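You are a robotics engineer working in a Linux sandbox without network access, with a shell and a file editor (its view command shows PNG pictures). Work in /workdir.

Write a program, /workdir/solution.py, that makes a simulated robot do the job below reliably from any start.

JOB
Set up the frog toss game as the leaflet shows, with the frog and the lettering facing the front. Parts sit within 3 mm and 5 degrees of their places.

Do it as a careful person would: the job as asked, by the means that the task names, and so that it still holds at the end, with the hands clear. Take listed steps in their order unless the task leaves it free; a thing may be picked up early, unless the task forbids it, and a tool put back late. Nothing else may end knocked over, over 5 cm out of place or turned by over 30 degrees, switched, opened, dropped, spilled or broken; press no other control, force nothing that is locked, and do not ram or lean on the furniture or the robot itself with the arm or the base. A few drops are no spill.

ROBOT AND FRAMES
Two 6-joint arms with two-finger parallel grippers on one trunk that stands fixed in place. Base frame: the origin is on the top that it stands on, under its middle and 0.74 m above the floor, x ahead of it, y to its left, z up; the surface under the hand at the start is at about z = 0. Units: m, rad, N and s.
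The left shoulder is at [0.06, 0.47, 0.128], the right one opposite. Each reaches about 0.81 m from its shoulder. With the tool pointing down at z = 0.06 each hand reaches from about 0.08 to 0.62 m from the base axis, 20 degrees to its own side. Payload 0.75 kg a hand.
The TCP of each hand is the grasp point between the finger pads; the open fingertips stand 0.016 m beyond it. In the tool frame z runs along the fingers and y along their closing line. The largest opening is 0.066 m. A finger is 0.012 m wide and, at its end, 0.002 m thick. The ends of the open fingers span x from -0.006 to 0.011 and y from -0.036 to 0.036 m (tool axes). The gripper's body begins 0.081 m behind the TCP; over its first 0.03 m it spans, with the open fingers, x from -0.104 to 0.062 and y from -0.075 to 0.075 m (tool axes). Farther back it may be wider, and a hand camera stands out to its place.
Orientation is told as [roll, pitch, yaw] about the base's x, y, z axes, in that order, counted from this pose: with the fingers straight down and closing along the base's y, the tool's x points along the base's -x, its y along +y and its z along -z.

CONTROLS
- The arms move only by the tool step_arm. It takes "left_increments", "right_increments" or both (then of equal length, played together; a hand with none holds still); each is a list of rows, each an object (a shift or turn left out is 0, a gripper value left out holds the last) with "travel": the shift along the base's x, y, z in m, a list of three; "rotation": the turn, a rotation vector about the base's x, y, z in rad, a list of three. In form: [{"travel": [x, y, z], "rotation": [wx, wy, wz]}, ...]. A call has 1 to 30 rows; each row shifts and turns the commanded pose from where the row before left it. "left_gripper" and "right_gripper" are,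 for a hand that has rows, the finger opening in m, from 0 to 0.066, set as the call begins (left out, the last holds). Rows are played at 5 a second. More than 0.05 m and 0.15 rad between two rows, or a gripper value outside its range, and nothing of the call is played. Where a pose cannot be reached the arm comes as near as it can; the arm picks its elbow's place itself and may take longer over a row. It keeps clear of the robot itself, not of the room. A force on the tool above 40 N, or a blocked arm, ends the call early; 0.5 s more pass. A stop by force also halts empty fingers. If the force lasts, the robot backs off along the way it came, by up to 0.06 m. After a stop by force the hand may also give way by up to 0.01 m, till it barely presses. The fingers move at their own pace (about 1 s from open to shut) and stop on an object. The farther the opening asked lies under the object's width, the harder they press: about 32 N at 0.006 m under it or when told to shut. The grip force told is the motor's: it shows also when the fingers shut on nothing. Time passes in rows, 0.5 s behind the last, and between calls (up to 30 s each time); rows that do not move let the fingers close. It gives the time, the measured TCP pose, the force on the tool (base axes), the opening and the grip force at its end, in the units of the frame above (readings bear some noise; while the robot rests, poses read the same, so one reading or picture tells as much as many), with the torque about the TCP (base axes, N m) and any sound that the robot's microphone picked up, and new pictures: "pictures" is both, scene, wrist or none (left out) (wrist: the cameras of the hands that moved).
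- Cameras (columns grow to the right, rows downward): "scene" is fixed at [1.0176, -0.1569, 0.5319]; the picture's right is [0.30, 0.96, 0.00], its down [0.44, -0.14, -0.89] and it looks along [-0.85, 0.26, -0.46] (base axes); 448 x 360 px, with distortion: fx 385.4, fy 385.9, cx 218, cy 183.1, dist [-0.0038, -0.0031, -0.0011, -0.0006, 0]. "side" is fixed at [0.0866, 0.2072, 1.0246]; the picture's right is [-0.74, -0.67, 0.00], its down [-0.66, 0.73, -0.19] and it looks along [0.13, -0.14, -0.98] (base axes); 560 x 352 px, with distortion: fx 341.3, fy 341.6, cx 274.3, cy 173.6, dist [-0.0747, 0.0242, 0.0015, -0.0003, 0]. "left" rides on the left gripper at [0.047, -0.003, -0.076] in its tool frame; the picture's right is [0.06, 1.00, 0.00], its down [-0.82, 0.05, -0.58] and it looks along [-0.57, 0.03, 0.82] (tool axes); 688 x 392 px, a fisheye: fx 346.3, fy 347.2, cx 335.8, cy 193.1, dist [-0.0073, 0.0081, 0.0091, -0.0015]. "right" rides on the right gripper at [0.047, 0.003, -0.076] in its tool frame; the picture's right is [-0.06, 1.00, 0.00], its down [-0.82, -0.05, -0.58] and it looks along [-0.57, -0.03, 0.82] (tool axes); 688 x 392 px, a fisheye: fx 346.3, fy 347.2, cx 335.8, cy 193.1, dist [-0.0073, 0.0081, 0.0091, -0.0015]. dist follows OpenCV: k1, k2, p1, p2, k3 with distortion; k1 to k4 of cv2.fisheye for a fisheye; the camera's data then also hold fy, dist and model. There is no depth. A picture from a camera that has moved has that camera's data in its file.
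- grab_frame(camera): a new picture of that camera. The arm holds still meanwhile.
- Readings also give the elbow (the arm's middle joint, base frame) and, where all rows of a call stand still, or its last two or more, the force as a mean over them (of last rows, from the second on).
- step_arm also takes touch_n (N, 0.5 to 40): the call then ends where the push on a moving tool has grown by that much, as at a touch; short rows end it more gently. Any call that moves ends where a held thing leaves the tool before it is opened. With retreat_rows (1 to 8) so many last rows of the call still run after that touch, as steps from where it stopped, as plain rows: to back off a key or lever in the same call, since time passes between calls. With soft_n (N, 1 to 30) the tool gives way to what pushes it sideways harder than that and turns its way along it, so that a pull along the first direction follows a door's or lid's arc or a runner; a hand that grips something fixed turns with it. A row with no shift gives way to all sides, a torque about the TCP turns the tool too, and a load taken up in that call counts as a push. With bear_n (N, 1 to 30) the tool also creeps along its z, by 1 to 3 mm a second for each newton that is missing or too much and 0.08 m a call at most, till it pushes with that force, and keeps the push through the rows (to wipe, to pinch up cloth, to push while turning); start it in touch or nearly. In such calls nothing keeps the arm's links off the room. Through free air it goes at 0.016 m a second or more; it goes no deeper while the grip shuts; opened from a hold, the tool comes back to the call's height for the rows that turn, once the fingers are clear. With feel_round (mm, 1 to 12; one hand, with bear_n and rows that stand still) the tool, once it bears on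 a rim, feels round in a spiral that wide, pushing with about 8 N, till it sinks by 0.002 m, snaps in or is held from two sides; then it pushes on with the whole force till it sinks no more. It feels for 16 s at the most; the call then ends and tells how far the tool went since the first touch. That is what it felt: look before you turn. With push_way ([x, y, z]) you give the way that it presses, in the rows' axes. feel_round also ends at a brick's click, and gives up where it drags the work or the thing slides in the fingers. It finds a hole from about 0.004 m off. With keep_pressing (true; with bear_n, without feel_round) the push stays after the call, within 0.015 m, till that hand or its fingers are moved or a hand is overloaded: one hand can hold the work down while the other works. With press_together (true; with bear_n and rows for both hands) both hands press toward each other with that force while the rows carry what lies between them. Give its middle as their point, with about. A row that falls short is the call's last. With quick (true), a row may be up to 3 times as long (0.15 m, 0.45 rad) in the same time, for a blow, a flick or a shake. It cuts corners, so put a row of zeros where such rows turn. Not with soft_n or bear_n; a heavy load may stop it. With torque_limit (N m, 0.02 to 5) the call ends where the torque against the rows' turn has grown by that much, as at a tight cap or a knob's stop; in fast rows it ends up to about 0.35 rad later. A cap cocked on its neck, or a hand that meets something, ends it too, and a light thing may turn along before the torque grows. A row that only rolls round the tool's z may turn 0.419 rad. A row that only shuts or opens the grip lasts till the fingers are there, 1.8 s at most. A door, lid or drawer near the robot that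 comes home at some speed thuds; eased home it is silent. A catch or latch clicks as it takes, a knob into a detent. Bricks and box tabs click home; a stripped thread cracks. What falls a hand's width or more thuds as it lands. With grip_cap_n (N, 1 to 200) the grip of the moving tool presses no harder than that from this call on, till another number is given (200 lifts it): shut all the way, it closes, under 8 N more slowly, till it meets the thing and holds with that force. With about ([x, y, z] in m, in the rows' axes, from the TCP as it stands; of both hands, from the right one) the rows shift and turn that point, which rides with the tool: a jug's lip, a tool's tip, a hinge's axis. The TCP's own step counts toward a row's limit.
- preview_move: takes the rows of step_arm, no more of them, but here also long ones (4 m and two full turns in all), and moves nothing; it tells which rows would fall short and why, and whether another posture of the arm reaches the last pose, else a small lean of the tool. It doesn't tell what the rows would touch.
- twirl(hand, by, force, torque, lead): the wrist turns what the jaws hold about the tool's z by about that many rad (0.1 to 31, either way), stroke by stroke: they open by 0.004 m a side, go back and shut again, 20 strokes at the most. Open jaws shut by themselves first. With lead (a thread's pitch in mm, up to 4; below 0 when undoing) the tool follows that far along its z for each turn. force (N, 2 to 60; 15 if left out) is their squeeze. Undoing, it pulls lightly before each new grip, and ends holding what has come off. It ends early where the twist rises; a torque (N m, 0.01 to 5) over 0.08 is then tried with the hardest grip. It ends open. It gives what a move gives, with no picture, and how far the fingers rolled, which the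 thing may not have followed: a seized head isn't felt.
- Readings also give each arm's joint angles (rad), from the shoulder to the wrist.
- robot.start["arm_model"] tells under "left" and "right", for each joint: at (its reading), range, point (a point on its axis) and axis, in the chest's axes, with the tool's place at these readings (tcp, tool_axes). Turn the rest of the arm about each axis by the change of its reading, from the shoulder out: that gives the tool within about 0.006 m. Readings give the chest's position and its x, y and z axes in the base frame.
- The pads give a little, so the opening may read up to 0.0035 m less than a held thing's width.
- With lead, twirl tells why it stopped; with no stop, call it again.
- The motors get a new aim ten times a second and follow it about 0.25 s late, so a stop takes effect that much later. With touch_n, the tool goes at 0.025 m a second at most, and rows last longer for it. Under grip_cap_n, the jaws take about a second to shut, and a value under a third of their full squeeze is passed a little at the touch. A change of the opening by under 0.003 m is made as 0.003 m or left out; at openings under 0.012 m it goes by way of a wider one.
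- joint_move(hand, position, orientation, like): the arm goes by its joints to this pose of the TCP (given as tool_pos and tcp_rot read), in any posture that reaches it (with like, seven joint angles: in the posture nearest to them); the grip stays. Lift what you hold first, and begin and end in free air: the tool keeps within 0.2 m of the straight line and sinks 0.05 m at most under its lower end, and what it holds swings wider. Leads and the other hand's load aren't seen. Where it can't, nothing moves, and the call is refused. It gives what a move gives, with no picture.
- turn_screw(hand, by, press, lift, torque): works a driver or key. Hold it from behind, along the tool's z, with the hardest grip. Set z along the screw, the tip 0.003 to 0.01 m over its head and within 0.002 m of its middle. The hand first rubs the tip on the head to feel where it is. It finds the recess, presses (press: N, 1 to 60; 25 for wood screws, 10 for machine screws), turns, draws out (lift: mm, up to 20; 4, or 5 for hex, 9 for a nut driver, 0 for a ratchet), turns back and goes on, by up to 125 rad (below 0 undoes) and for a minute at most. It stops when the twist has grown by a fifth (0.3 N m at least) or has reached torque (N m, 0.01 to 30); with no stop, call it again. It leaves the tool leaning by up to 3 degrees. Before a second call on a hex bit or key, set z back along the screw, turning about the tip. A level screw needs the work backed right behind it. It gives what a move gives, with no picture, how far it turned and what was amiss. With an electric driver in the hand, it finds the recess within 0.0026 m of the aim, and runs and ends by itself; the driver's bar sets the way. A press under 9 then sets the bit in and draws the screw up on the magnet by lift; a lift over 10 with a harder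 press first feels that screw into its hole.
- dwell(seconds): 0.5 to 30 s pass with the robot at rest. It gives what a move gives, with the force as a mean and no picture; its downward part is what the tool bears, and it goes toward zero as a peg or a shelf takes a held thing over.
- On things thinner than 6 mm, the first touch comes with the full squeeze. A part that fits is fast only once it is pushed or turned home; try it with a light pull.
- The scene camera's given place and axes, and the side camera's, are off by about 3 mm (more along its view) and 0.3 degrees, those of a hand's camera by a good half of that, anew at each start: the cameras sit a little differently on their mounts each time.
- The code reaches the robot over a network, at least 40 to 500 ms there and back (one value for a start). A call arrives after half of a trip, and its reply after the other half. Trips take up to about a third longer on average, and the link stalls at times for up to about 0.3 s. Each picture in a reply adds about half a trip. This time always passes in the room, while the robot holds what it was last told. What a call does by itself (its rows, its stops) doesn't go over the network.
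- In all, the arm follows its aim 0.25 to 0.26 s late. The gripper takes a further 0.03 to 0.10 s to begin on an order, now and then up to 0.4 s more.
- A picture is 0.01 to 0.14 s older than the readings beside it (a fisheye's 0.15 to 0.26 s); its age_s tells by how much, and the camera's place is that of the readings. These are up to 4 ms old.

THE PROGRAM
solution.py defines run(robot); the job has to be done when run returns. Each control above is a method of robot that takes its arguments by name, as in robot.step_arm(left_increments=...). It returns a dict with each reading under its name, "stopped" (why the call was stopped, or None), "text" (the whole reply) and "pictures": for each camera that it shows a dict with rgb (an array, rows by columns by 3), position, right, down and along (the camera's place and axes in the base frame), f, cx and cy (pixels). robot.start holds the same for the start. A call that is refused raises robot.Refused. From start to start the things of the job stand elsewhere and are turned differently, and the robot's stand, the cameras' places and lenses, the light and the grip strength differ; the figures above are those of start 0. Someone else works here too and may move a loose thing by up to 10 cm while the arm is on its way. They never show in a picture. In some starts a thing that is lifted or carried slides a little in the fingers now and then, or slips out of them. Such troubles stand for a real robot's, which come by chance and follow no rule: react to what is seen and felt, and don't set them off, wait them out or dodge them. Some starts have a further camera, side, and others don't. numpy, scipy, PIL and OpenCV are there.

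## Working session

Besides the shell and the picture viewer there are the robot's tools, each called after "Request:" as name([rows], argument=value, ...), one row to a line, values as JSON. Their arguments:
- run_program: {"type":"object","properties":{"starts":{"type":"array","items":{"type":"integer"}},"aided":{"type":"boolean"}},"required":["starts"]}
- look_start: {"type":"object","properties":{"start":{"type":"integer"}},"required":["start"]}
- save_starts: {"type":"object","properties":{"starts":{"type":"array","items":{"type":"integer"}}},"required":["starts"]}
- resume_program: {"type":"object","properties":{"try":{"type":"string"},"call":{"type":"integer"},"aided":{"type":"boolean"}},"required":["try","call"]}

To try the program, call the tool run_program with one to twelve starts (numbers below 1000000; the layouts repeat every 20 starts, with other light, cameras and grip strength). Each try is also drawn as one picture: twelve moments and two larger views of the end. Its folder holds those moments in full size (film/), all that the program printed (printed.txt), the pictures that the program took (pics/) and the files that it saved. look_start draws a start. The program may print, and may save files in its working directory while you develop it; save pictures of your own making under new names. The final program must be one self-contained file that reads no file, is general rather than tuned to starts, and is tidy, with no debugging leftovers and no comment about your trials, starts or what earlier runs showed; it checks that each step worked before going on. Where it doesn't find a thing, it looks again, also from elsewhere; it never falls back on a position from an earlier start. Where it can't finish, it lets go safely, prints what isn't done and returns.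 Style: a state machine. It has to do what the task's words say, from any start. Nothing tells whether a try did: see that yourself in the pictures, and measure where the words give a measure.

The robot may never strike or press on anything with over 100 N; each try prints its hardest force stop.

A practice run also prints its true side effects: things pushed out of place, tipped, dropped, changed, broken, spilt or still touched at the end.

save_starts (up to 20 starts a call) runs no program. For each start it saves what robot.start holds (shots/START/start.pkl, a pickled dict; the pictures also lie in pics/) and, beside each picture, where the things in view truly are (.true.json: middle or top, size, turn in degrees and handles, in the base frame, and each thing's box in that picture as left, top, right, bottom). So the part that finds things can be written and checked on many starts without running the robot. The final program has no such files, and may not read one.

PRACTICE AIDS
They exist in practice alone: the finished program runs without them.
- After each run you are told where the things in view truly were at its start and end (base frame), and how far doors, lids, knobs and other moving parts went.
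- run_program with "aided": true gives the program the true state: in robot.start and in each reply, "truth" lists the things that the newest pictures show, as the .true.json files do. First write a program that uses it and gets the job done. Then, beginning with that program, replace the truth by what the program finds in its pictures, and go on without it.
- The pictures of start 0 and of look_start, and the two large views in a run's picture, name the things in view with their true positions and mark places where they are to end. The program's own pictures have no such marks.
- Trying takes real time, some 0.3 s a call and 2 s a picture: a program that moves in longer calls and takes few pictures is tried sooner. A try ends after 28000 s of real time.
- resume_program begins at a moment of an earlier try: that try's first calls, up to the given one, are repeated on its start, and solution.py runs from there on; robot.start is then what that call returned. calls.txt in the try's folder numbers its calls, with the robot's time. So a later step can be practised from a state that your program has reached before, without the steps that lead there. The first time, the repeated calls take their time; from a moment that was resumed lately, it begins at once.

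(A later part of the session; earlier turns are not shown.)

```bash
cd /workdir && ls src && wc -l src/*.py | tail -20 && cat build.sh
```

```text
arm.py
body.py
cam.py
fit.py
hands.py
job.py
kin.py
parts.py
plan.py
rig.py
room.py
scout.py
search.py
shapes.py
survey.py
x_base.py
x_collect.py
x_dev.py
x_drop.py
x_resume.py
   182 src/body.py
    50 src/cam.py
   221 src/fit.py
   169 src/hands.py
   229 src/job.py
   168 src/kin.py
   127 src/parts.py
   217 src/plan.py
   156 src/rig.py
   183 src/room.py
   325 src/scout.py
   120 src/search.py
   167 src/shapes.py
   115 src/survey.py
    66 src/x_base.py
    85 src/x_collect.py
    79 src/x_dev.py
    37 src/x_drop.py
    33 src/x_resume.py
  2884 total
#!/bin/bash
# usage: build.sh extra modules...   (no extra modules: the plain program, without the note lines)
cd /workdir/src
out=""
for m in kin cam body fit shapes search arm room rig survey parts plan scout hands job "$@"; do out="$out $m.py"; done
if [ $# -eq 0 ]; then cat $out | grep -v 'rig\.note(' > ../solution.py; else cat $out > ../solution.py; fi
python -c "import ast;ast.parse(open('/workdir/solution.py').read())"
```

```bash
cd /workdir && python dg.py 028 2>&1 | head -120
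```

```text
200 t 806   p45 carry: no free way for the right hand   p87 insert: the first hoop slipped out of the right hand
201 t 768
202 t 1162   p103 pick: the first hoop slipped out of the right hand   p127 carry: the second hoop slipped out of the right hand
203 t 894   p45 insert: the game table is no longer where it was
204 t 824   p142 carry: no free way for the right hand
205 t 746
206 t 669
207 t 746   p82 pick: the first hoop slipped out of the left hand
208 t 677
209
t
859
  p143 insert: the second side wall is not seen in the hand
  p152 insert: the second side wall is not seen in the hand
  p154 pick: there is no way to take the second side wall
  p156 pick: there is no way to take the second side wall
  p158 pick: there is no way to take the second side wall
210 t 665
211 t 781   p45 carry: no free way for the right hand
probes {'frog': [0, 1, 9, 2], 'stand': [0, 0, 11, 1], 'wheel': [0, 0, 11, 1], 'hoop': [0, 0, 18, 2, 2, 1, 0, 1], 'wall': [0, 0, 27, 6, 2, 0, 1]}
placed {'frog': [2.4, 46.4], 'stand': [0.6, 6.3], 'wheel': [1.2, 259.1], 'hoop': [1.0, 41.3], 'wall': [2.4, 15.6]}
closed [(np.float64(3.1), '207', 'p82', 'hoop'), (np.float64(3.1), '204', 'p99', 'hoop'), (np.float64(3.1), '204', 'p51', 'stand'), (np.float64(2.9), '201', 'p28', 'frog')]
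F [(27, '206', 'p40'), (24, '203', 'p150'), (23, '207', 'p126'), (23, '203', 'p148'), (23, '205', 'p121')]
low 200:95:hoop:pick:0.57 200:134:wall:pick:0.62 201:129:wall:pick:0.65 203:34:frog:pick:0.64 203:45:table:0.0419 204:24:frog:pick:0.65 207:24:frog:pick:0.65 207:70:wheel:insert:0.65 208:24:frog:pick:0.57 209:141:wall:insert:0.68 209:143:wall:insert:0.46 209:150:wall:insert:0.65 209:152:wall:insert:0.41 209:167:wall:insert:0.65 209:169:wall:insert:0.65 210:24:frog:pick:0.59 210:116:wall:pick:0.67 210:162:frog:inspect:0.62 211:98:hoop:pick:0.67
```

```bash
cd /workdir && cat src/job.py src/hands.py
```

```text
# ---------------------------------------------------------------- the job, as a state machine

class Job:
    """Each state is a method that returns the next one; any trouble leads to recover."""

    PATIENCE = 20
    AWKWARD = 6

    def __init__(self, robot):
        self.parts = parts_in_order()
        self.table, holders = Thing("game table", TABLE), holders_of(self.parts)
        self.rig = Rig(robot, [self.table, Thing("leaflet", LEAFLET), *holders, *self.parts])
        self.scout = Scout(self.rig, self.parts, holders)
        self.planner = Planner(self.rig.room)
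        self.hands = Hands(self.rig, self.scout)
        self.part, self.views, self.twin, self.opening = None, [], None, None
        self.stage, self.trouble, self.inspected = self.calibrate, None, False
        self.troubles = self.picks = self.misses = self.shoves = self.inspections = 0

    def run(self):
        state = self.calibrate
        while state:
            self.rig.note("STATE", state.__name__, self.part and self.part.name)
            try:
                state = state()
            except Exception as trouble:
                print("Trouble:", trouble)
                self.rig.note("TROUBLE", trouble)
                self.trouble, state = trouble, self.recover

    @property
    def arm(self):
        """The arm that holds the part in work, if any does."""
        return self.rig.holder(self.part)

    def in_place(self, part):
        """Whether a part sits in one of the places that are free for it, which it then keeps."""
        for place in self.free_places(part):
            if part.sits_in(self.table.T @ place):
                part.place, part.seated = place, True
        return part.seated

    def free_places(self, part):
        return [place for place in part.places if not any(other.seated and other.place is place for other in self.parts)]

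    def can_place(self):
        """Whether the hand that holds the part should put it in; notes which way round, and how wide to open."""
        arm = self.arm
        cost, twin, self.opening = (a[0] for a in self.planner.placing(arm, self.part, arm.grasp[None], np.array([arm.width])))
        self.twin = self.part.twins[twin]
        self.rig.note("placing", cost)
        return cost < self.AWKWARD + self.picks and self.misses < 2

    def calibrate(self):
        self.views = Calibration(self.rig).run()
        return self.survey

    def survey(self):
        self.stage = self.survey
        self.scout.survey(self.views)
        return self.choose

    def choose(self):
        """Turn to the first step that isn't done; of two like parts the first goes to the farther place."""
        self.part = part = next((part for part in self.parts if not part.seated), None)
        self.stage, self.troubles, self.picks, self.shoves = self.find, 0, 0, 0
        if part is None:
            return self.finish if self.inspected else self.inspect
        if self.inspections > 3:
            return self.give_up
        start = part.last_seen if part.T is None else part.centre
        part.place = max(self.free_places(part), key=lambda place: norm(apply(self.table.T, place[:3, 3]) - start))
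        return self.find

    def find(self):
        self.views = self.scout.find(self.part)
        if self.arm:
            return self.carry if self.can_place() else self.pick
        return self.choose if self.in_place(self.part) else self.pick

    def pick(self):
        """Take the part from where it lies, or from the hand that offers it."""
        part = self.part
        self.picks, self.inspected = self.picks + 1, False
        if self.picks > self.PATIENCE:
            return self.give_up
        if self.picks > 1 and not self.arm:
            self.planner.improvise(part)
        for choice in self.planner.picks(part, self.scout.free_arms(part.centre)):
            self.rig.note("choice", choice.arm.side, choice.width, choice.opening, choice.cost, 1000 * apply(choice.grasp, BITE), choice.grasp[:3, 2])
            try:
                view = self.hands.reach_for(part, choice)
                break
            except NoWay:
                continue
        else:
            if self.picks > 2 and not self.arm and self.shoves < 5:
                return self.shove
            raise Trouble(f"there is no way to take the {part.name}")
        # Should this grasp fail, others are tried before it is again.
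        part.costs[norm(apply(part.grasps, BITE) - apply(choice.grasp, BITE)) < 0.001] += 0.2
        part.costs[np.abs(part.grasps - choice.grasp).max((1, 2)) < 1e-6] += 0.5
        if not self.scout.refit(part, [view] + self.views, spread(0.004, 0.1), 0.62 - 0.006 * self.troubles):
            raise Trouble(f"the {part.name} is no longer where it was")
        handed_over = self.arm is not None
        self.hands.take(part, choice)
        self.misses = 0
        if self.scout.refit(part, [self.rig.look(self.arm)], share=0.55):
            return self.carry
        if not handed_over:
            self.hands.clear(self.arm, part.body.radius)
        return self.offer

    def shove(self):
        """Push a part that can't be taken where it lies out into the open."""
        way = self.planner.shove(self.part)
        if way is None:
            raise Trouble(f"there is no way to get at the {self.part.name}")
        self.rig.note("shove", way[0].side, 1000 * way[1][:3, 3], way[1][:3, 2], 1000 * way[2])
        self.shoves += 1
        self.hands.shove(*way)
        self.part.T, self.part.untouched = moved(self.part.T, 0.8 * way[2]), False
        return self.find

    def carry(self):
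        if not self.can_place():
            return self.offer
        arm, part = self.arm, self.part
        above = moved(self.table.T @ pose(part.lead_in) @ part.place @ self.twin, (part.depth + 0.02) * UP)
        self.misses += 1
        self.rig.go(arm, arm.solve(above @ arm.grasp))
        return self.insert

    def offer(self):
        """Hold the part out for the other hand to look at, and to take if need be."""
        arm, part, planner = self.arm, self.part, self.planner
        giver, other = Choice(arm, arm.grasp, arm.width, arm.width), self.rig.room.other(arm)
        meeting = (planner.meeting(part, giver, planner.takers(other, part), 0.3 * (self.troubles > 1))
                   or planner.meeting(part, giver, planner.takers(other, part, False), 0.3 * (self.troubles > 1)))
        posture = meeting[0] if meeting else planner.showing(part, giver)
        if posture is None:
            raise Trouble(f"there is no room to hold out the {part.name}")
        self.rig.go(arm, posture)
        return self.find

    def insert(self):
        self.hands.watch(self.arm, self.table.T @ self.part.place @ self.twin, 0.4 * (self.troubles > 0))
        self.hands.insert(self.arm, self.twin)
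        return self.release

    def release(self):
        """Let go and check the step; in doubt, look at the part more closely."""
        arm, part = self.arm, self.part
        self.hands.release(arm, self.opening)
        seen = self.scout.refit(part, self.hands.both_views(arm), spread(0.002, 0.03))
        self.rig.note("placed", part.name, 1000 * twist(part.T, self.table.T @ part.place @ self.twin))
        return self.choose if seen and self.in_place(part) else self.find

    def set_down(self):
        tool = self.planner.resting_place(self.arm)
        if tool is None:
            raise Trouble(f"there is no room to set down the {self.part.name}")
        self.hands.set_down(self.arm, tool)
        return self.find

    def inspect(self):
        """Look over the finished game; a part that isn't seen in its place is taken up again."""
        self.stage = self.inspect
        points = np.vstack([apply(part.T, part.points[::8]) for part in self.parts])
        front = -self.table.T[:3, 1]

        def liking(toward):
            return 2 * np.minimum(toward[:, 2], 0.75) + 0.5 * toward @ front

        views = self.scout.anchor(self.scout.look_round(points, 0.25, 3, liking, self.parts))
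        for part in self.parts:
            part.seated = False
            some = best_views(views, apply(part.T, part.points), 3, [part.name])
            if self.scout.refit(part, some or views, spread(0.002, 0.03), 0.52):
                self.in_place(part)
        self.inspected, self.inspections = True, self.inspections + 1
        return self.choose

    def find_table(self):
        self.scout.find_table()
        return self.carry if self.arm else self.stage

    def recover(self):
        """Draw the hands clear, then look again at what the trouble concerned."""
        self.troubles += 1
        if self.troubles > self.PATIENCE:
            return self.give_up
        lost = self.part is not None and self.part.T is None
        for arm in sorted(self.rig.arms, key=lambda arm: arm.load is not None):
            if self.rig.room.gap(arm, arm.goal)[0] < 0.02 or lost and not arm.aim_known:
                self.hands.clear(arm, 0.07 if lost else 0.04)
        if isinstance(self.trouble, TableMoved):
            return self.find_table
        if self.arm:
            return self.set_down if self.troubles % 5 == 0 else self.offer
        return self.stage

    def give_up(self):
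        """Lay down what is held, and say what is left to do."""
        for step in (self.set_down, lambda: self.hands.release(self.arm, WIDE)):
            try:
                if self.arm:
                    step()
            except (Trouble, self.rig.robot.Refused) as trouble:
                print("Trouble:", trouble)
        print("Not done:", ", ".join(part.name for part in self.parts if not part.seated) or "the last look over the game")
        return self.withdraw

    def finish(self):
        print("The frog toss game is set up.")
        return self.withdraw

    def withdraw(self):
        for arm in self.rig.arms:
            try:
                self.rig.park(arm)
            except (Trouble, self.rig.robot.Refused) as trouble:
                print("Trouble:", trouble)


def run(robot):
    Job(robot).run()


# ---------------------------------------------------------------- taking parts and putting them in

class Hands:
    """The moves that touch a part."""

    def __init__(self, rig, scout):
        self.rig, self.room, self.scout, self.table = rig, rig.room, scout, scout.table

    def reach_for(self, part, choice):
        """Bring the open fingers before a part, and return the hand's view from there."""
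        rig, arm = self.rig, choice.arm
        rig.grip(arm, min(choice.opening, arm.opening))
        view = rig.go(arm, arm.solve(part.T @ choice.grasp @ pose(-BACK_OFF * UP)), choice.opening, look=True)
        view.doubt = spread(0.0003, 0.0015)
        return view

    def close_on(self, part, choice):
        """Move the fingers round a part and shut them; returns the grasp that they then have."""
        rig, arm = self.rig, choice.arm
        G = part.T @ choice.grasp
        for back, tolerance in ((0.016, 0.0015), (0, 0.001)):
            rig.line(arm, G @ pose(-back * UP))
            rig.settle(arm, G @ pose(-back * UP), tolerance, BITE)
        rig.grip(arm, 0)
        rig.note("closed", part.name, choice.width, arm.opening, 1000 * twist(arm.tool, G))
        # Fingers that meet a part at a slant stop early, until it is lifted and squares up.
        widest = choice.width
        while widest < choice.opening and part.body.distance(apply(choice.grasp, hand_points(widest))).min() < -0.0006:
            widest += 0.001
        if not choice.width - 0.0045 < arm.opening < widest + 0.003:
            rig.grip(arm, choice.opening)
            self.back_off(arm)
            raise Trouble(f"the fingers did not close on the {part.name} as they should")
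        # The fingers centre the part and square it up; along their faces it stays where it was.
        off = twist(inv(G) @ arm.tool, np.eye(4)) * [1, 0, 1, 0, 1, 0]
        return choice.grasp @ pose(off[:3], rot(off[3:]))

    def take(self, part, choice):
        """Take a part from where it lies, or from the other hand."""
        arm, giver = choice.arm, self.room.other(choice.arm)
        arm.grasp, arm.width = self.close_on(part, choice), choice.width
        arm.load, part.untouched = part, False
        if giver.load:
            self.release(giver, min(giver.width + 0.012, WIDE))
            self.clear(giver, 0.03)
        else:
            self.rig.line(arm, moved(arm.at(arm.goal), LIFT * UP), 0.005)
        arm.width = max(arm.width, arm.opening - 0.001)

    def release(self, arm, opening):
        part, arm.load = arm.load, None
        part.last_seen = part.centre
        self.rig.grip(arm, opening)
        self.back_off(arm)

    def back_off(self, arm):
        self.rig.line(arm, arm.at(arm.goal) @ pose(-BACK_OFF * UP))

    def clear(self, arm, distance=0.04):
        """Draw a hand out into free air: up with a part, else backward, or any way that brings it no nearer to anything."""
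        if arm.load and self.room.gap(arm, arm.goal)[0] < 0.002:
            # A part that touches something may stand in a slot.
            with suppress(NoWay):
                self.rig.line(arm, moved(arm.at(arm.goal), 0.025 * UP), 0.005)
        start, least = arm.at(arm.goal), min(self.room.gap(arm, arm.goal)[0], 0.02) - 0.001
        first = UP if arm.load else -start[:3, 2]
        for way in [first, *sorted(ball(30), key=lambda way: -way @ (first + UP))[:15]]:
            shifts = np.outer(np.arange(distance, 0, -0.003), way)
            if self.room.gap(arm, arm.solve(pose(shifts) @ start)).min() >= least:
                with suppress(NoWay):
                    return self.rig.line(arm, moved(start, distance * way), 0.005)

    def shove(self, arm, tool, shift):
        self.rig.park(self.room.other(arm))
        self.rig.grip(arm, 0)
        self.rig.go(arm, arm.solve(tool @ pose(-BACK_OFF * UP)))
        self.rig.line(arm, tool, 0.004)
        self.rig.line(arm, moved(tool, shift), 0.004)
        self.back_off(arm)

    def set_down(self, arm, tool):
        self.rig.go(arm, arm.solve(moved(tool, LIFT * UP)))
        self.rig.line(arm, tool, 0.004)
        self.release(arm, min(arm.width + 0.012, WIDE))

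    def both_views(self, arm):
        return self.scout.anchor([self.rig.look(hand) for hand in (self.room.other(arm), arm)])

    def measure(self, arm):
        """Find the table and a held part in new pictures of both hands."""
        part, grasp, views = arm.load, arm.grasp, self.both_views(arm)
        if not (self.scout.refit(part, views) or self.scout.search(part, views) and self.scout.refit(part, views, share=0.56)):
            raise Trouble(f"the {part.name} is not seen in the hand")
        if angle(grasp, arm.grasp) > 0.35:
            raise Trouble(f"the {part.name} has turned in the hand")

    def watch(self, arm, T, whim):
        """Bring the other hand's camera where it sees the table and the foot of a held part on its way to pose T."""
        part = arm.load
        points = apply(moved(T, (part.depth + 0.003) * UP), part.body.skin(0.007))
        points = points[points[:, 2] < TOP + 0.06]
        points = points[::1 + len(points) // 400]
        cloth = apply(self.table.T, TABLE.cloth[::7] + 0.003 * UP)
        cloth = cloth[np.argsort(norm(cloth - T[:3, 3]))[:250]][::250 // min(250, len(points) // 2)]
        own = unit((arm.tool @ arm.mount)[:3, 3] - T[:3, 3])
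        reach, lean = 0.115 + 0.6 * part.body.radius, whim * self.room.random.normal(size=3)

        def liking(toward, Q):
            askew = 1.5 * np.abs(toward[:, 2] - 0.6) + np.abs(np.abs(toward @ T[:3, 1]) - 0.65)
            return norm(np.cross(toward, own)) - askew + toward @ lean

        self.rig.observe(self.room.other(arm), np.vstack([points, cloth]), reach + np.array([0, 0.04, 0.09]),
                         liking, [part], 0.5)

    def insert(self, arm, twin):
        """Lower a part until it is in. The same stroke is repeated, each time aimed off by what it last missed."""
        rig, part = self.rig, arm.load
        aim_off, stray = np.zeros(6), np.zeros(3)
        feet = pose(part.feet.mean(0))

        def place():
            return moved(self.table.T @ part.place @ twin, stray)

        def tool(height):
            return moved(place() @ feet, aim_off[:3] + height * UP, aim_off[3:]) @ inv(feet) @ arm.grasp

        def heights():
            return (apply(part.T, part.feet) - apply(place(), part.feet))[:, 2]

        self.measure(arm)
        rig.note("above", part, place(), arm)
        # Every joint comes in from the same side each time, so that its friction holds it back alike.
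        aside = self.table.T[:3, :3] @ part.lead_in / 3
        run_up = arm.solve(moved(tool(part.depth + 0.01), aside)) - arm.solve(tool(part.depth + 0.004))
        run_up = np.copysign(np.maximum(np.abs(run_up), 0.005), run_up)
        for attempt in range(10):
            low = 0.005 if attempt == 0 else -0.006
            if attempt:
                rig.line(arm, moved(arm.at(arm.goal), (part.depth + 0.003 - height) * UP), 0.004)
            start = arm.solve(tool(part.depth + 0.004 + max(low, 0)))
            rig.drive({arm: [*np.linspace(arm.goal, start + run_up, 4)[1:], start + run_up, start + run_up / 2, start]})
            height = part.depth + low
            rig.line(arm, tool(height), 0.002)
            self.measure(arm)
            if part.depth - 0.003 <= heights().max() < part.depth - 0.001:
                # It may have just gone in, and be held back by friction.
                height -= 0.005
                rig.line(arm, tool(height), 0.002)
                self.measure(arm)
            rig.note("probe", part, place(), arm)
            if heights().max() < part.depth - 0.003:
                break
            miss = twist(part.T @ feet, moved(place() @ feet, height * UP))
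            touching = heights().min() < part.depth + 0.0007
            aim_off -= miss * ([0.7, 0.7, 0, 0, 0, 0.7] if touching else [0.8, 0.8, 1, 0.8, 0.8, 0.8])
            if norm(aim_off[:3]) > 0.02 or norm(aim_off[3:]) > 0.15:
                raise Trouble(f"the {part.name} does not follow the hand")
            if attempt > 1 and touching and norm(miss[:2]) < 0.0008:
                # It stands where the pictures say it should go in, so feel round that place.
                stray = 0.0012 * Rz(2.4 * attempt)[0]
        else:
            raise Trouble(f"the {part.name} did not go in")
        rig.line(arm, tool(-0.002), 0.002)
        self.measure(arm)
        rig.note("down", part, place(), arm)
        if heights().max() > part.depth - 0.006:
            raise Trouble(f"the {part.name} did not go down")
```

```bash
cd /workdir && cat src/scout.py
```

```text
# ---------------------------------------------------------------- finding things

def best_views(views, P, count, skip=()):
    rated = [view.sees(P, skip).mean() / (0.15 + norm(view.camera[:3, 3] - P.mean(0))) for view in views]
    return [views[k] for k in np.argsort(rated)[::-1][:count] if rated[k] > 0.3]


def held_pose(arm):
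    """A held part's likely pose and its covariance: it shifts along the fingers' faces and turns between them."""
    G, play = arm.grasp, 1
    if arm.load.paint == RED and arm.width < 0.012:
        # A wall that is pinched by its faces lies flat between the fingers.
        R = rot(np.cross(G[:3, 1], np.sign(G[1, 1]) * Y)) @ G[:3, :3]
        G, play = pose(apply(G, BITE) * [1, 0, 1] - R @ BITE, R), 0.4
    T, R = arm.tool @ inv(G), arm.tool[:3, :3]
    J = np.block([[R, np.cross(R.T, T[:3, 3] - apply(arm.tool, BITE)).T], [np.zeros((3, 3)), R]])
    return T, J @ spread([0.002, 0.001 * play, 0.002], [0.03 * play, 0.07, 0.03 * play]) @ J.T


class Holder(Thing):
    """A board, and the parts that come standing on it with their poses there."""

    def __init__(self, name, body, slots, height, pixel):
        super().__init__(name, body)
        self.slots, self.height, self.pixel = slots, height, pixel
        self.paint = slots[0][0].paint

    @property
    def members(self):
        return [(part, T) for part, T in self.slots if part.untouched]

    def loaded(self):
        pieces = [(self.body, np.eye(4))] + [(part.body, T) for part, T in self.members]
        return Body([(paint, apply(T, corners)) for piece, T in pieces for paint, corners in piece.hulls], step=0.004)


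def holders_of(parts):
    hoops = [part for part in parts if part.body is HOOP]
    walls = [part for part in parts if part.paint == RED]
    return [Holder("wall board", RACK, [(wall, flat(x, 0, np.pi / 2, 0.0268)) for wall, x in zip(walls, (-0.05, 0, 0.05))],
                   0.06, 0.008),
            Holder("target board", BOARD, [(hoop, flat(0.0425, y, 0, 0.023)) for hoop, y in zip(hoops, (0.005, 0.09))],
                   0.05, 0.004)]


class Scout:
    """Finds the things on the desk with the hand cameras."""

    # Stretches of the desk to look over: middle and half size.
    FIRST_LOOK = [((0.27, -0.24, 0.02), (0.14, 0.1)), ((0.46, -0.22, 0.02), (0.1, 0.12)), ((0.58, -0.01, 0.13), (0.05, 0.15)),
                  ((0.58, 0.18, 0.13), (0.05, 0.15)), ((0.32, 0.31, 0.06), (0.13, 0.07))]
    EVERYWHERE = [((x, y, 0.03), (0.1, 0.1)) for y in (-0.36, -0.12, 0.12, 0.36) for x in (0.18, 0.42)]
    TURNS = Rotation.random(1500, random_state=0).as_matrix()

    def __init__(self, rig, parts, holders):
        self.rig, self.room, self.parts, self.holders = rig, rig.room, parts, holders
        self.table, self.leaflet = self.room.things["game table"], self.room.things["leaflet"]

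    # Taking pictures

    def free_arms(self, point):
        return sorted((arm for arm in self.rig.arms if not arm.load), key=lambda arm: norm(arm.shoulder - point))

    def sweep(self, stretches):
        views, lean = [], 0.3 * self.room.random.normal(size=3) * (stretches is not self.FIRST_LOOK)
        for (x, y, z), (a, b) in stretches:
            points = np.stack(grid(np.linspace(x - a, x + a, 4), np.linspace(y - b, y + b, 4), [z]), 1)
            wanted = 1.5 * unit([-1, 0, 0.7]) if z > 0.1 else UP + lean
            for arm in self.free_arms(points.mean(0)):
                view = self.rig.observe(arm, points, (0.3, 0.36), lambda toward, Q: toward @ wanted)
                if view:
                    views.append(view)
                    break
        return views

    def look_round(self, points, reach, count, liking, skip=()):
        """Pictures of some points from different sides, the newest first; liking rates the directions."""
        views, used = [], []

        def with_novelty(toward, Q):
            return liking(toward) + (1.2 * np.minimum(norm(toward[:, None] - used).min(1), 1) if used else 0)

        for arm in self.free_arms(points.mean(0)):
            while len(views) < count:
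                view = self.rig.observe(arm, points, (reach, reach + 0.04), with_novelty, skip)
                if view is None:
                    break
                views.insert(0, view)
                used.append(unit(view.camera[:3, 3] - points.mean(0)))
        return views

    def look_down_on(self, spot, size):
        points = np.stack(grid(*(np.linspace(c - size, c + size, 5) for c in spot[:2]), [0]), 1)
        points[:, 2] = np.minimum(self.room.heights(points), 0.15) + 0.015
        lean = 0.3 * self.room.random.normal(size=3)
        return self.look_round(points, 0.2 + size, 3, lambda toward: 4 * np.minimum(toward[:, 2], 0.85) + toward @ lean)

    def close_views(self, part, whim=0.0):
        """Pictures of a part from near by, of a wall from before its faces; whim varies the choice."""
        lean = whim * self.room.random.normal(size=3)

        def liking(toward):
            facing = np.minimum(np.abs(toward @ part.T[:3, 1]), 0.6) if part.paint == RED else 0
            return np.minimum(toward[:, 2], 0.7) + 2.5 * facing + toward @ lean

        return self.look_round(apply(part.T, part.points), 0.115 + part.body.radius,
                               2 if part.paint == RED else 3, liking, [part])

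    # The table, the leaflet and the boards

    def survey(self, views):
        """Find the leaflet and the boards, and roughly where the parts are."""
        for stretches in (self.FIRST_LOOK, self.EVERYWHERE):
            views = views + self.sweep(stretches)
            for thing in [self.leaflet] + self.holders:
                if thing.T is None:
                    (self.find_leaflet if thing is self.leaflet else self.find_holder)(thing, self.rig.furnish(views))
            if all(thing.T is not None for thing in [self.leaflet] + self.holders):
                break
        else:
            raise Trouble("the leaflet or a board was not found")
        del self.room.fixed["unseen"]
        for part in self.parts:
            if part.T is None:
                part.last_seen = self.holders[1].centre
                self.search(part, views, part.last_seen)

    def find_leaflet(self, leaflet, views):
        views = best_views(views, np.stack(grid([0.55, 0.62], np.linspace(-0.15, 0.3, 6), [0.06, 0.16]), 1), 6)
        seeds = planar(np.arange(0.48, 0.8, 0.03), np.arange(-0.25, 0.4, 0.03), np.radians(np.arange(-130, -49, 10)))
        poses, scores = search(leaflet_pictures(), seeds, np.array([0.015, 0.015, 0, 0, 0, 0.08]), views, 0.008, count=3)
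        if scores[0] > 5e-4:
            leaflet.T = poses[0]

    def find_holder(self, holder, views):
        """Search pictures for a board with the parts that still stand on it."""
        points = np.vstack([apply(T, part.body.skin(holder.pixel, holder.paint)) for part, T in holder.members])
        middle, near, loaded = points.mean(0) * [1, 1, 0], np.arange(-0.06, 0.061, 0.02), holder.loaded()
        for view in views:
            for thing in [holder] + [part for part, _ in holder.members]:
                view.room.pop(thing.name, None)
        for spot in spots(views, holder.paint, [holder.height])[:8]:
            some = best_views(views, spot + ball(20) * [0.07, 0.07, 0.02], 4)
            if not some:
                continue
            seeds = planar(spot[0] + near, spot[1] + near, np.arange(24) * np.pi / 12) @ pose(-middle)
            poses = search([(holder.paint, points)], seeds, np.array([0.012, 0.012, 0, 0, 0, 0.13]),
                           some, holder.pixel, count=4)[0]
            poses = [*poses, *(poses @ pose(middle, Rz(np.pi)) @ pose(-middle))]
            best = max((fit(loaded, T, spread([0.01, 0.01, 0.001], [0.005, 0.005, 0.1]), some) for T in poses),
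                       key=lambda f: f.share)
            self.rig.note("holder", holder.name, best.share)
            if best.good(0.62):
                holder.T = best.T
                for part, T in holder.members:
                    part.T = holder.T @ T
                    part.last_seen = part.centre
                return True
        return False

    def put_table(self, T):
        for part in self.parts:
            if part.seated:
                part.T = T @ inv(self.table.T) @ part.T
        self.table.T = T

    def find_table(self):
        """Find the game table anew after it has been moved."""
        views, was, found = self.look_down_on(self.table.centre, 0.12), self.table.T, []
        for T in [was] + [T for view in views for T in table_guesses(view, was, np.arange(-4, 5))[:3]]:
            self.put_table(flat(*T[:2, 3], yaw_of(T), TOP))
            found.append(fit(TABLE, self.table.T, spread([0.01, 0.01, 1e-4], [1e-4, 1e-4, 0.05]), self.rig.furnish(views),
                             self.table.name, (20, 12, 8, 5, 3, 3)))
        best = max(found, key=lambda result: result.merit)
        self.rig.note("find table", [f.share for f in found], best.matched, 1000 * twist(best.T, was))
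        self.put_table(best.T if best.good(0.6, 100) else was)
        if not best.good(0.6, 100):
            raise TableMoved("the game table was not found")

    def anchor(self, views):
        """Correct the cameras' poses, and the table's, by what pictures show of the table."""
        doubt = spread([0.001, 0.001, 1e-4], [1e-4, 1e-4, 0.003])
        found = fit(TABLE, self.table.T, doubt, self.rig.furnish(views), self.table.name, (8, 5, 3, 3))
        self.rig.note("table", found.share, found.matched, 1000 * twist(found.T, self.table.T))
        if found.expected.sum() < 40:
            return views
        if not found.good(0.4, 16):
            raise TableMoved("the game table is no longer where it was")
        self.put_table(found.T)
        firmness = np.linalg.inv(found.covariance)
        for k, view in enumerate(views, 1):
            view.camera = found.cameras[k - 1]
            view.doubt = np.linalg.inv(firmness[6 * k:6 * k + 6, 6 * k:6 * k + 6])
        return views

    # The parts

    def home(self, part):
        """The pose of a part in its place on the table, once it has been on its way there."""
        return None if part.untouched or part.place is None else self.table.T @ part.place

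    def guesses(self, part, views, near):
        """Likely poses of a part, in batches, each with the views that show it best."""
        skip, arm = [part.name], self.rig.holder(part)
        pixel = 0.003 if part.body.radius < 0.08 else 0.008
        layers = [(paint, part.body.skin(pixel, paint)) for paint in ((WHITE, STEEL) if part.body is WHEEL else [part.paint])]
        if arm:
            x, z, turn = grid(*[np.array([-4, 0, 4]) * pixel] * 2, np.arange(-12, 12) * np.pi / 12)
            seeds = arm.tool @ pose(BITE + np.stack([x, 0 * x, z], 1), Ry(turn)) @ pose(-BITE) @ inv(arm.grasp)
            yield [part.T, *search(layers, seeds, np.repeat([1.5 * pixel, 0.15], 3), views, pixel, skip, part.twins)[0]], views
            return
        for T in (part.T, self.home(part)):
            some = [] if T is None else best_views(views, apply(T, part.points), 3, skip)
            if some:
                yield [T], some
        if part.body is WHEEL:
            round_it = np.arange(-0.126, 0.127, 0.014)
            for middle in [near] + sorted((np.array(m) for m, _ in self.EVERYWHERE), key=lambda m: norm(m - near)):
                seeds = planar(middle[0] + round_it, middle[1] + round_it, np.arange(12) * np.pi / 12)
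                seeds[:, 2, 3] = self.room.heights(seeds[:, :3, 3], [part]) + WHEEL.high[2]
                seeds = seeds[seeds[:, 2, 3] < 0.13]
                some = best_views(views, seeds[::37, :3, 3] + 0.01 * UP, 3, skip) if len(seeds) else []
                if some:
                    yield search(layers, seeds, np.array([0.007, 0.007, 0.002, 0.1, 0.1, 0.15]),
                                 some, pixel, skip, part.twins, 10)[0], some
        else:
            places = spots(views, part.paint, (0.012, 0.03, 0.05, 0.072, 0.1), skip)
            for spot in places[:2] + sorted(places[2:10], key=lambda spot: norm((spot - near)[:2]))[:4]:
                some = best_views(views, spot + ball(20) * 0.4 * part.body.radius * [1, 1, 0.3], 3, skip)
                if some:
                    seeds = pose(spot, self.TURNS) @ pose(-layers[0][1].mean(0))
                    yield search(layers, seeds, np.repeat([2.7 * pixel, 0.35], 3), some, pixel, skip, part.twins)[0], some

    def search(self, part, views, near=None):
        """Give a part the best pose found anywhere, which a closer look has to confirm; returns how well that fits."""
        found, arm = [], self.rig.holder(part)
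        for poses, some in self.guesses(part, self.rig.furnish(views), near):
            for T in poses:
                result = fit(part.body, T, spread(0.005, 0.2), some, part.name)
                in_hand = arm and part.body.distance(apply(inv(result.T) @ arm.tool, BITE[None])) < 0.008
                if in_hand or not arm and self.room.could_lie(part, result.T):
                    found.append(result)
            if any(result.good(0.75, 120) for result in found):
                break
        best = max((result for result in found if result.good(0.55 if arm else 0.42, 20)),
                   key=lambda result: result.merit, default=None)
        self.rig.note("search", part.name, best and [best.share, best.matched, 1000 * apply(best.T, part.body.middle), 10 * best.T[2, :3]])
        if best is None:
            return 0
        self.rig.put(part, best.T)
        if best.share > 0.65:
            part.last_seen = part.centre
        return best.share

    def refit(self, part, views, doubt=None, share=0.62):
        """Fit a part where it should be; the first view is the newest, and has to agree as well."""
        arm = self.rig.holder(part)
        T, doubt = (part.T, doubt) if doubt is not None else held_pose(arm) if arm else (part.T, spread(0.004, 0.1))
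        result = fit(part.body, T, doubt, self.rig.furnish(views), part.name)
        if result.share < 0.78:
            others = [fit(part.body, T, 9 * doubt, views, part.name, (24, 16, 12, 8, 5, 3, 3))]
            if part.body is WHEEL and not arm and T[2, 3] > TOP + 0.025:
                # In its stand the wheel may have spun.
                others += [fit(WHEEL, T @ pose(R=Rx(k * np.pi / 10)), doubt, views, part.name) for k in range(1, 5)]
            other = max(others, key=lambda other: other.merit)
            result = other if other.share > result.share + 0.05 and other.merit > result.merit else result
        self.rig.note("refit", part.name, result.share, result.matched, result.expected, 1000 * twist(result.T, part.T))
        if not result.good(share) or result.matched[0] < (share - 0.12) * result.expected[0] - 5:
            return False
        if not arm and not self.room.could_lie(part, result.T):
            return False
        self.rig.put(part, result.T)
        part.last_seen = part.centre
        if part.body is BACK and self.front_showing(part, views) < -35:
            self.rig.put(part, part.T @ pose(R=Rz(np.pi)))
        return True

    def front_showing(self, part, views):
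        """Above 0 if the pictures show the back wall's lettering on its front or none on its back, else below."""
        vote = 0
        for view in views:
            side = unit(apply(inv(part.T), view.camera[:3, 3]) - LETTERING.mean((0, 1)))[1]
            if abs(side) > 0.3:
                P = apply(part.T, LETTERING.reshape(-1, 3) + 0.0046 * np.sign(side) * Y)
                seen, redness = view.sees(P, [part.name]), np.full(len(P), -1, np.float32)
                r, g, _ = sample(view.rgb, view.pixels(P[seen])).T
                redness[seen] = (r - g) / (r + 10)
                # In any light the letters' strokes are narrow gaps in the red.
                ground = cv2.morphologyEx(redness.reshape(LETTERING.shape[:2]), cv2.MORPH_CLOSE, np.ones((1, 9))).ravel()
                strokes = (redness < 0.8 * ground)[seen & (ground > 0.12)]
                self.rig.note("lettering", side, strokes.sum(), len(strokes))
                vote -= np.sign(side) * np.sum(strokes - 0.14)
        return vote

    def look_for(self, part, attempt):
        """Look for a part that isn't where it was: round that place and all over the desk by turns."""
        views = self.sweep(self.EVERYWHERE) if attempt % 3 == 2 else self.look_down_on(part.last_seen, 0.06 + part.body.radius)
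        boards = [holder for holder in self.holders if part in dict(holder.members)]
        return bool(views) and (any(self.find_holder(board, views) for board in boards)
                                or self.search(part, views, part.last_seen))

    def find(self, part):
        """Learn a part's pose from close views, which are returned; look further afield if it isn't where it was."""
        for attempt in range(6):
            if part.T is None and not self.look_for(part, attempt):
                continue
            views, seen = self.close_views(part, 0.4 * (attempt > 0)), part.centre
            at_table = TABLE.distance(apply(inv(self.table.T), [seen * [1, 1, 0]])) < 0.01
            if views and at_table and not self.rig.holder(part):
                self.anchor(views)
            share = 0.62 - 0.02 * attempt
            if views and self.refit(part, views, share=share):
                return views
            boarded = any(part in dict(holder.members) for holder in self.holders) and attempt == 0
            found = self.search(part, views, seen) if views and not boarded else 0
            if found and norm(part.centre - seen) < 0.02:
                # In its place a part stands in the walls' shade, so it will do that no other pose fits better.
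                at_home = self.home(part) is not None and part.sits_in(self.home(part))
                if self.refit(part, views, share=0.45 if at_home else share):
                    return views
            if found < 0.6 and not self.rig.holder(part):
                part.T = None
        raise Trouble(f"the {part.name} was not found")
```

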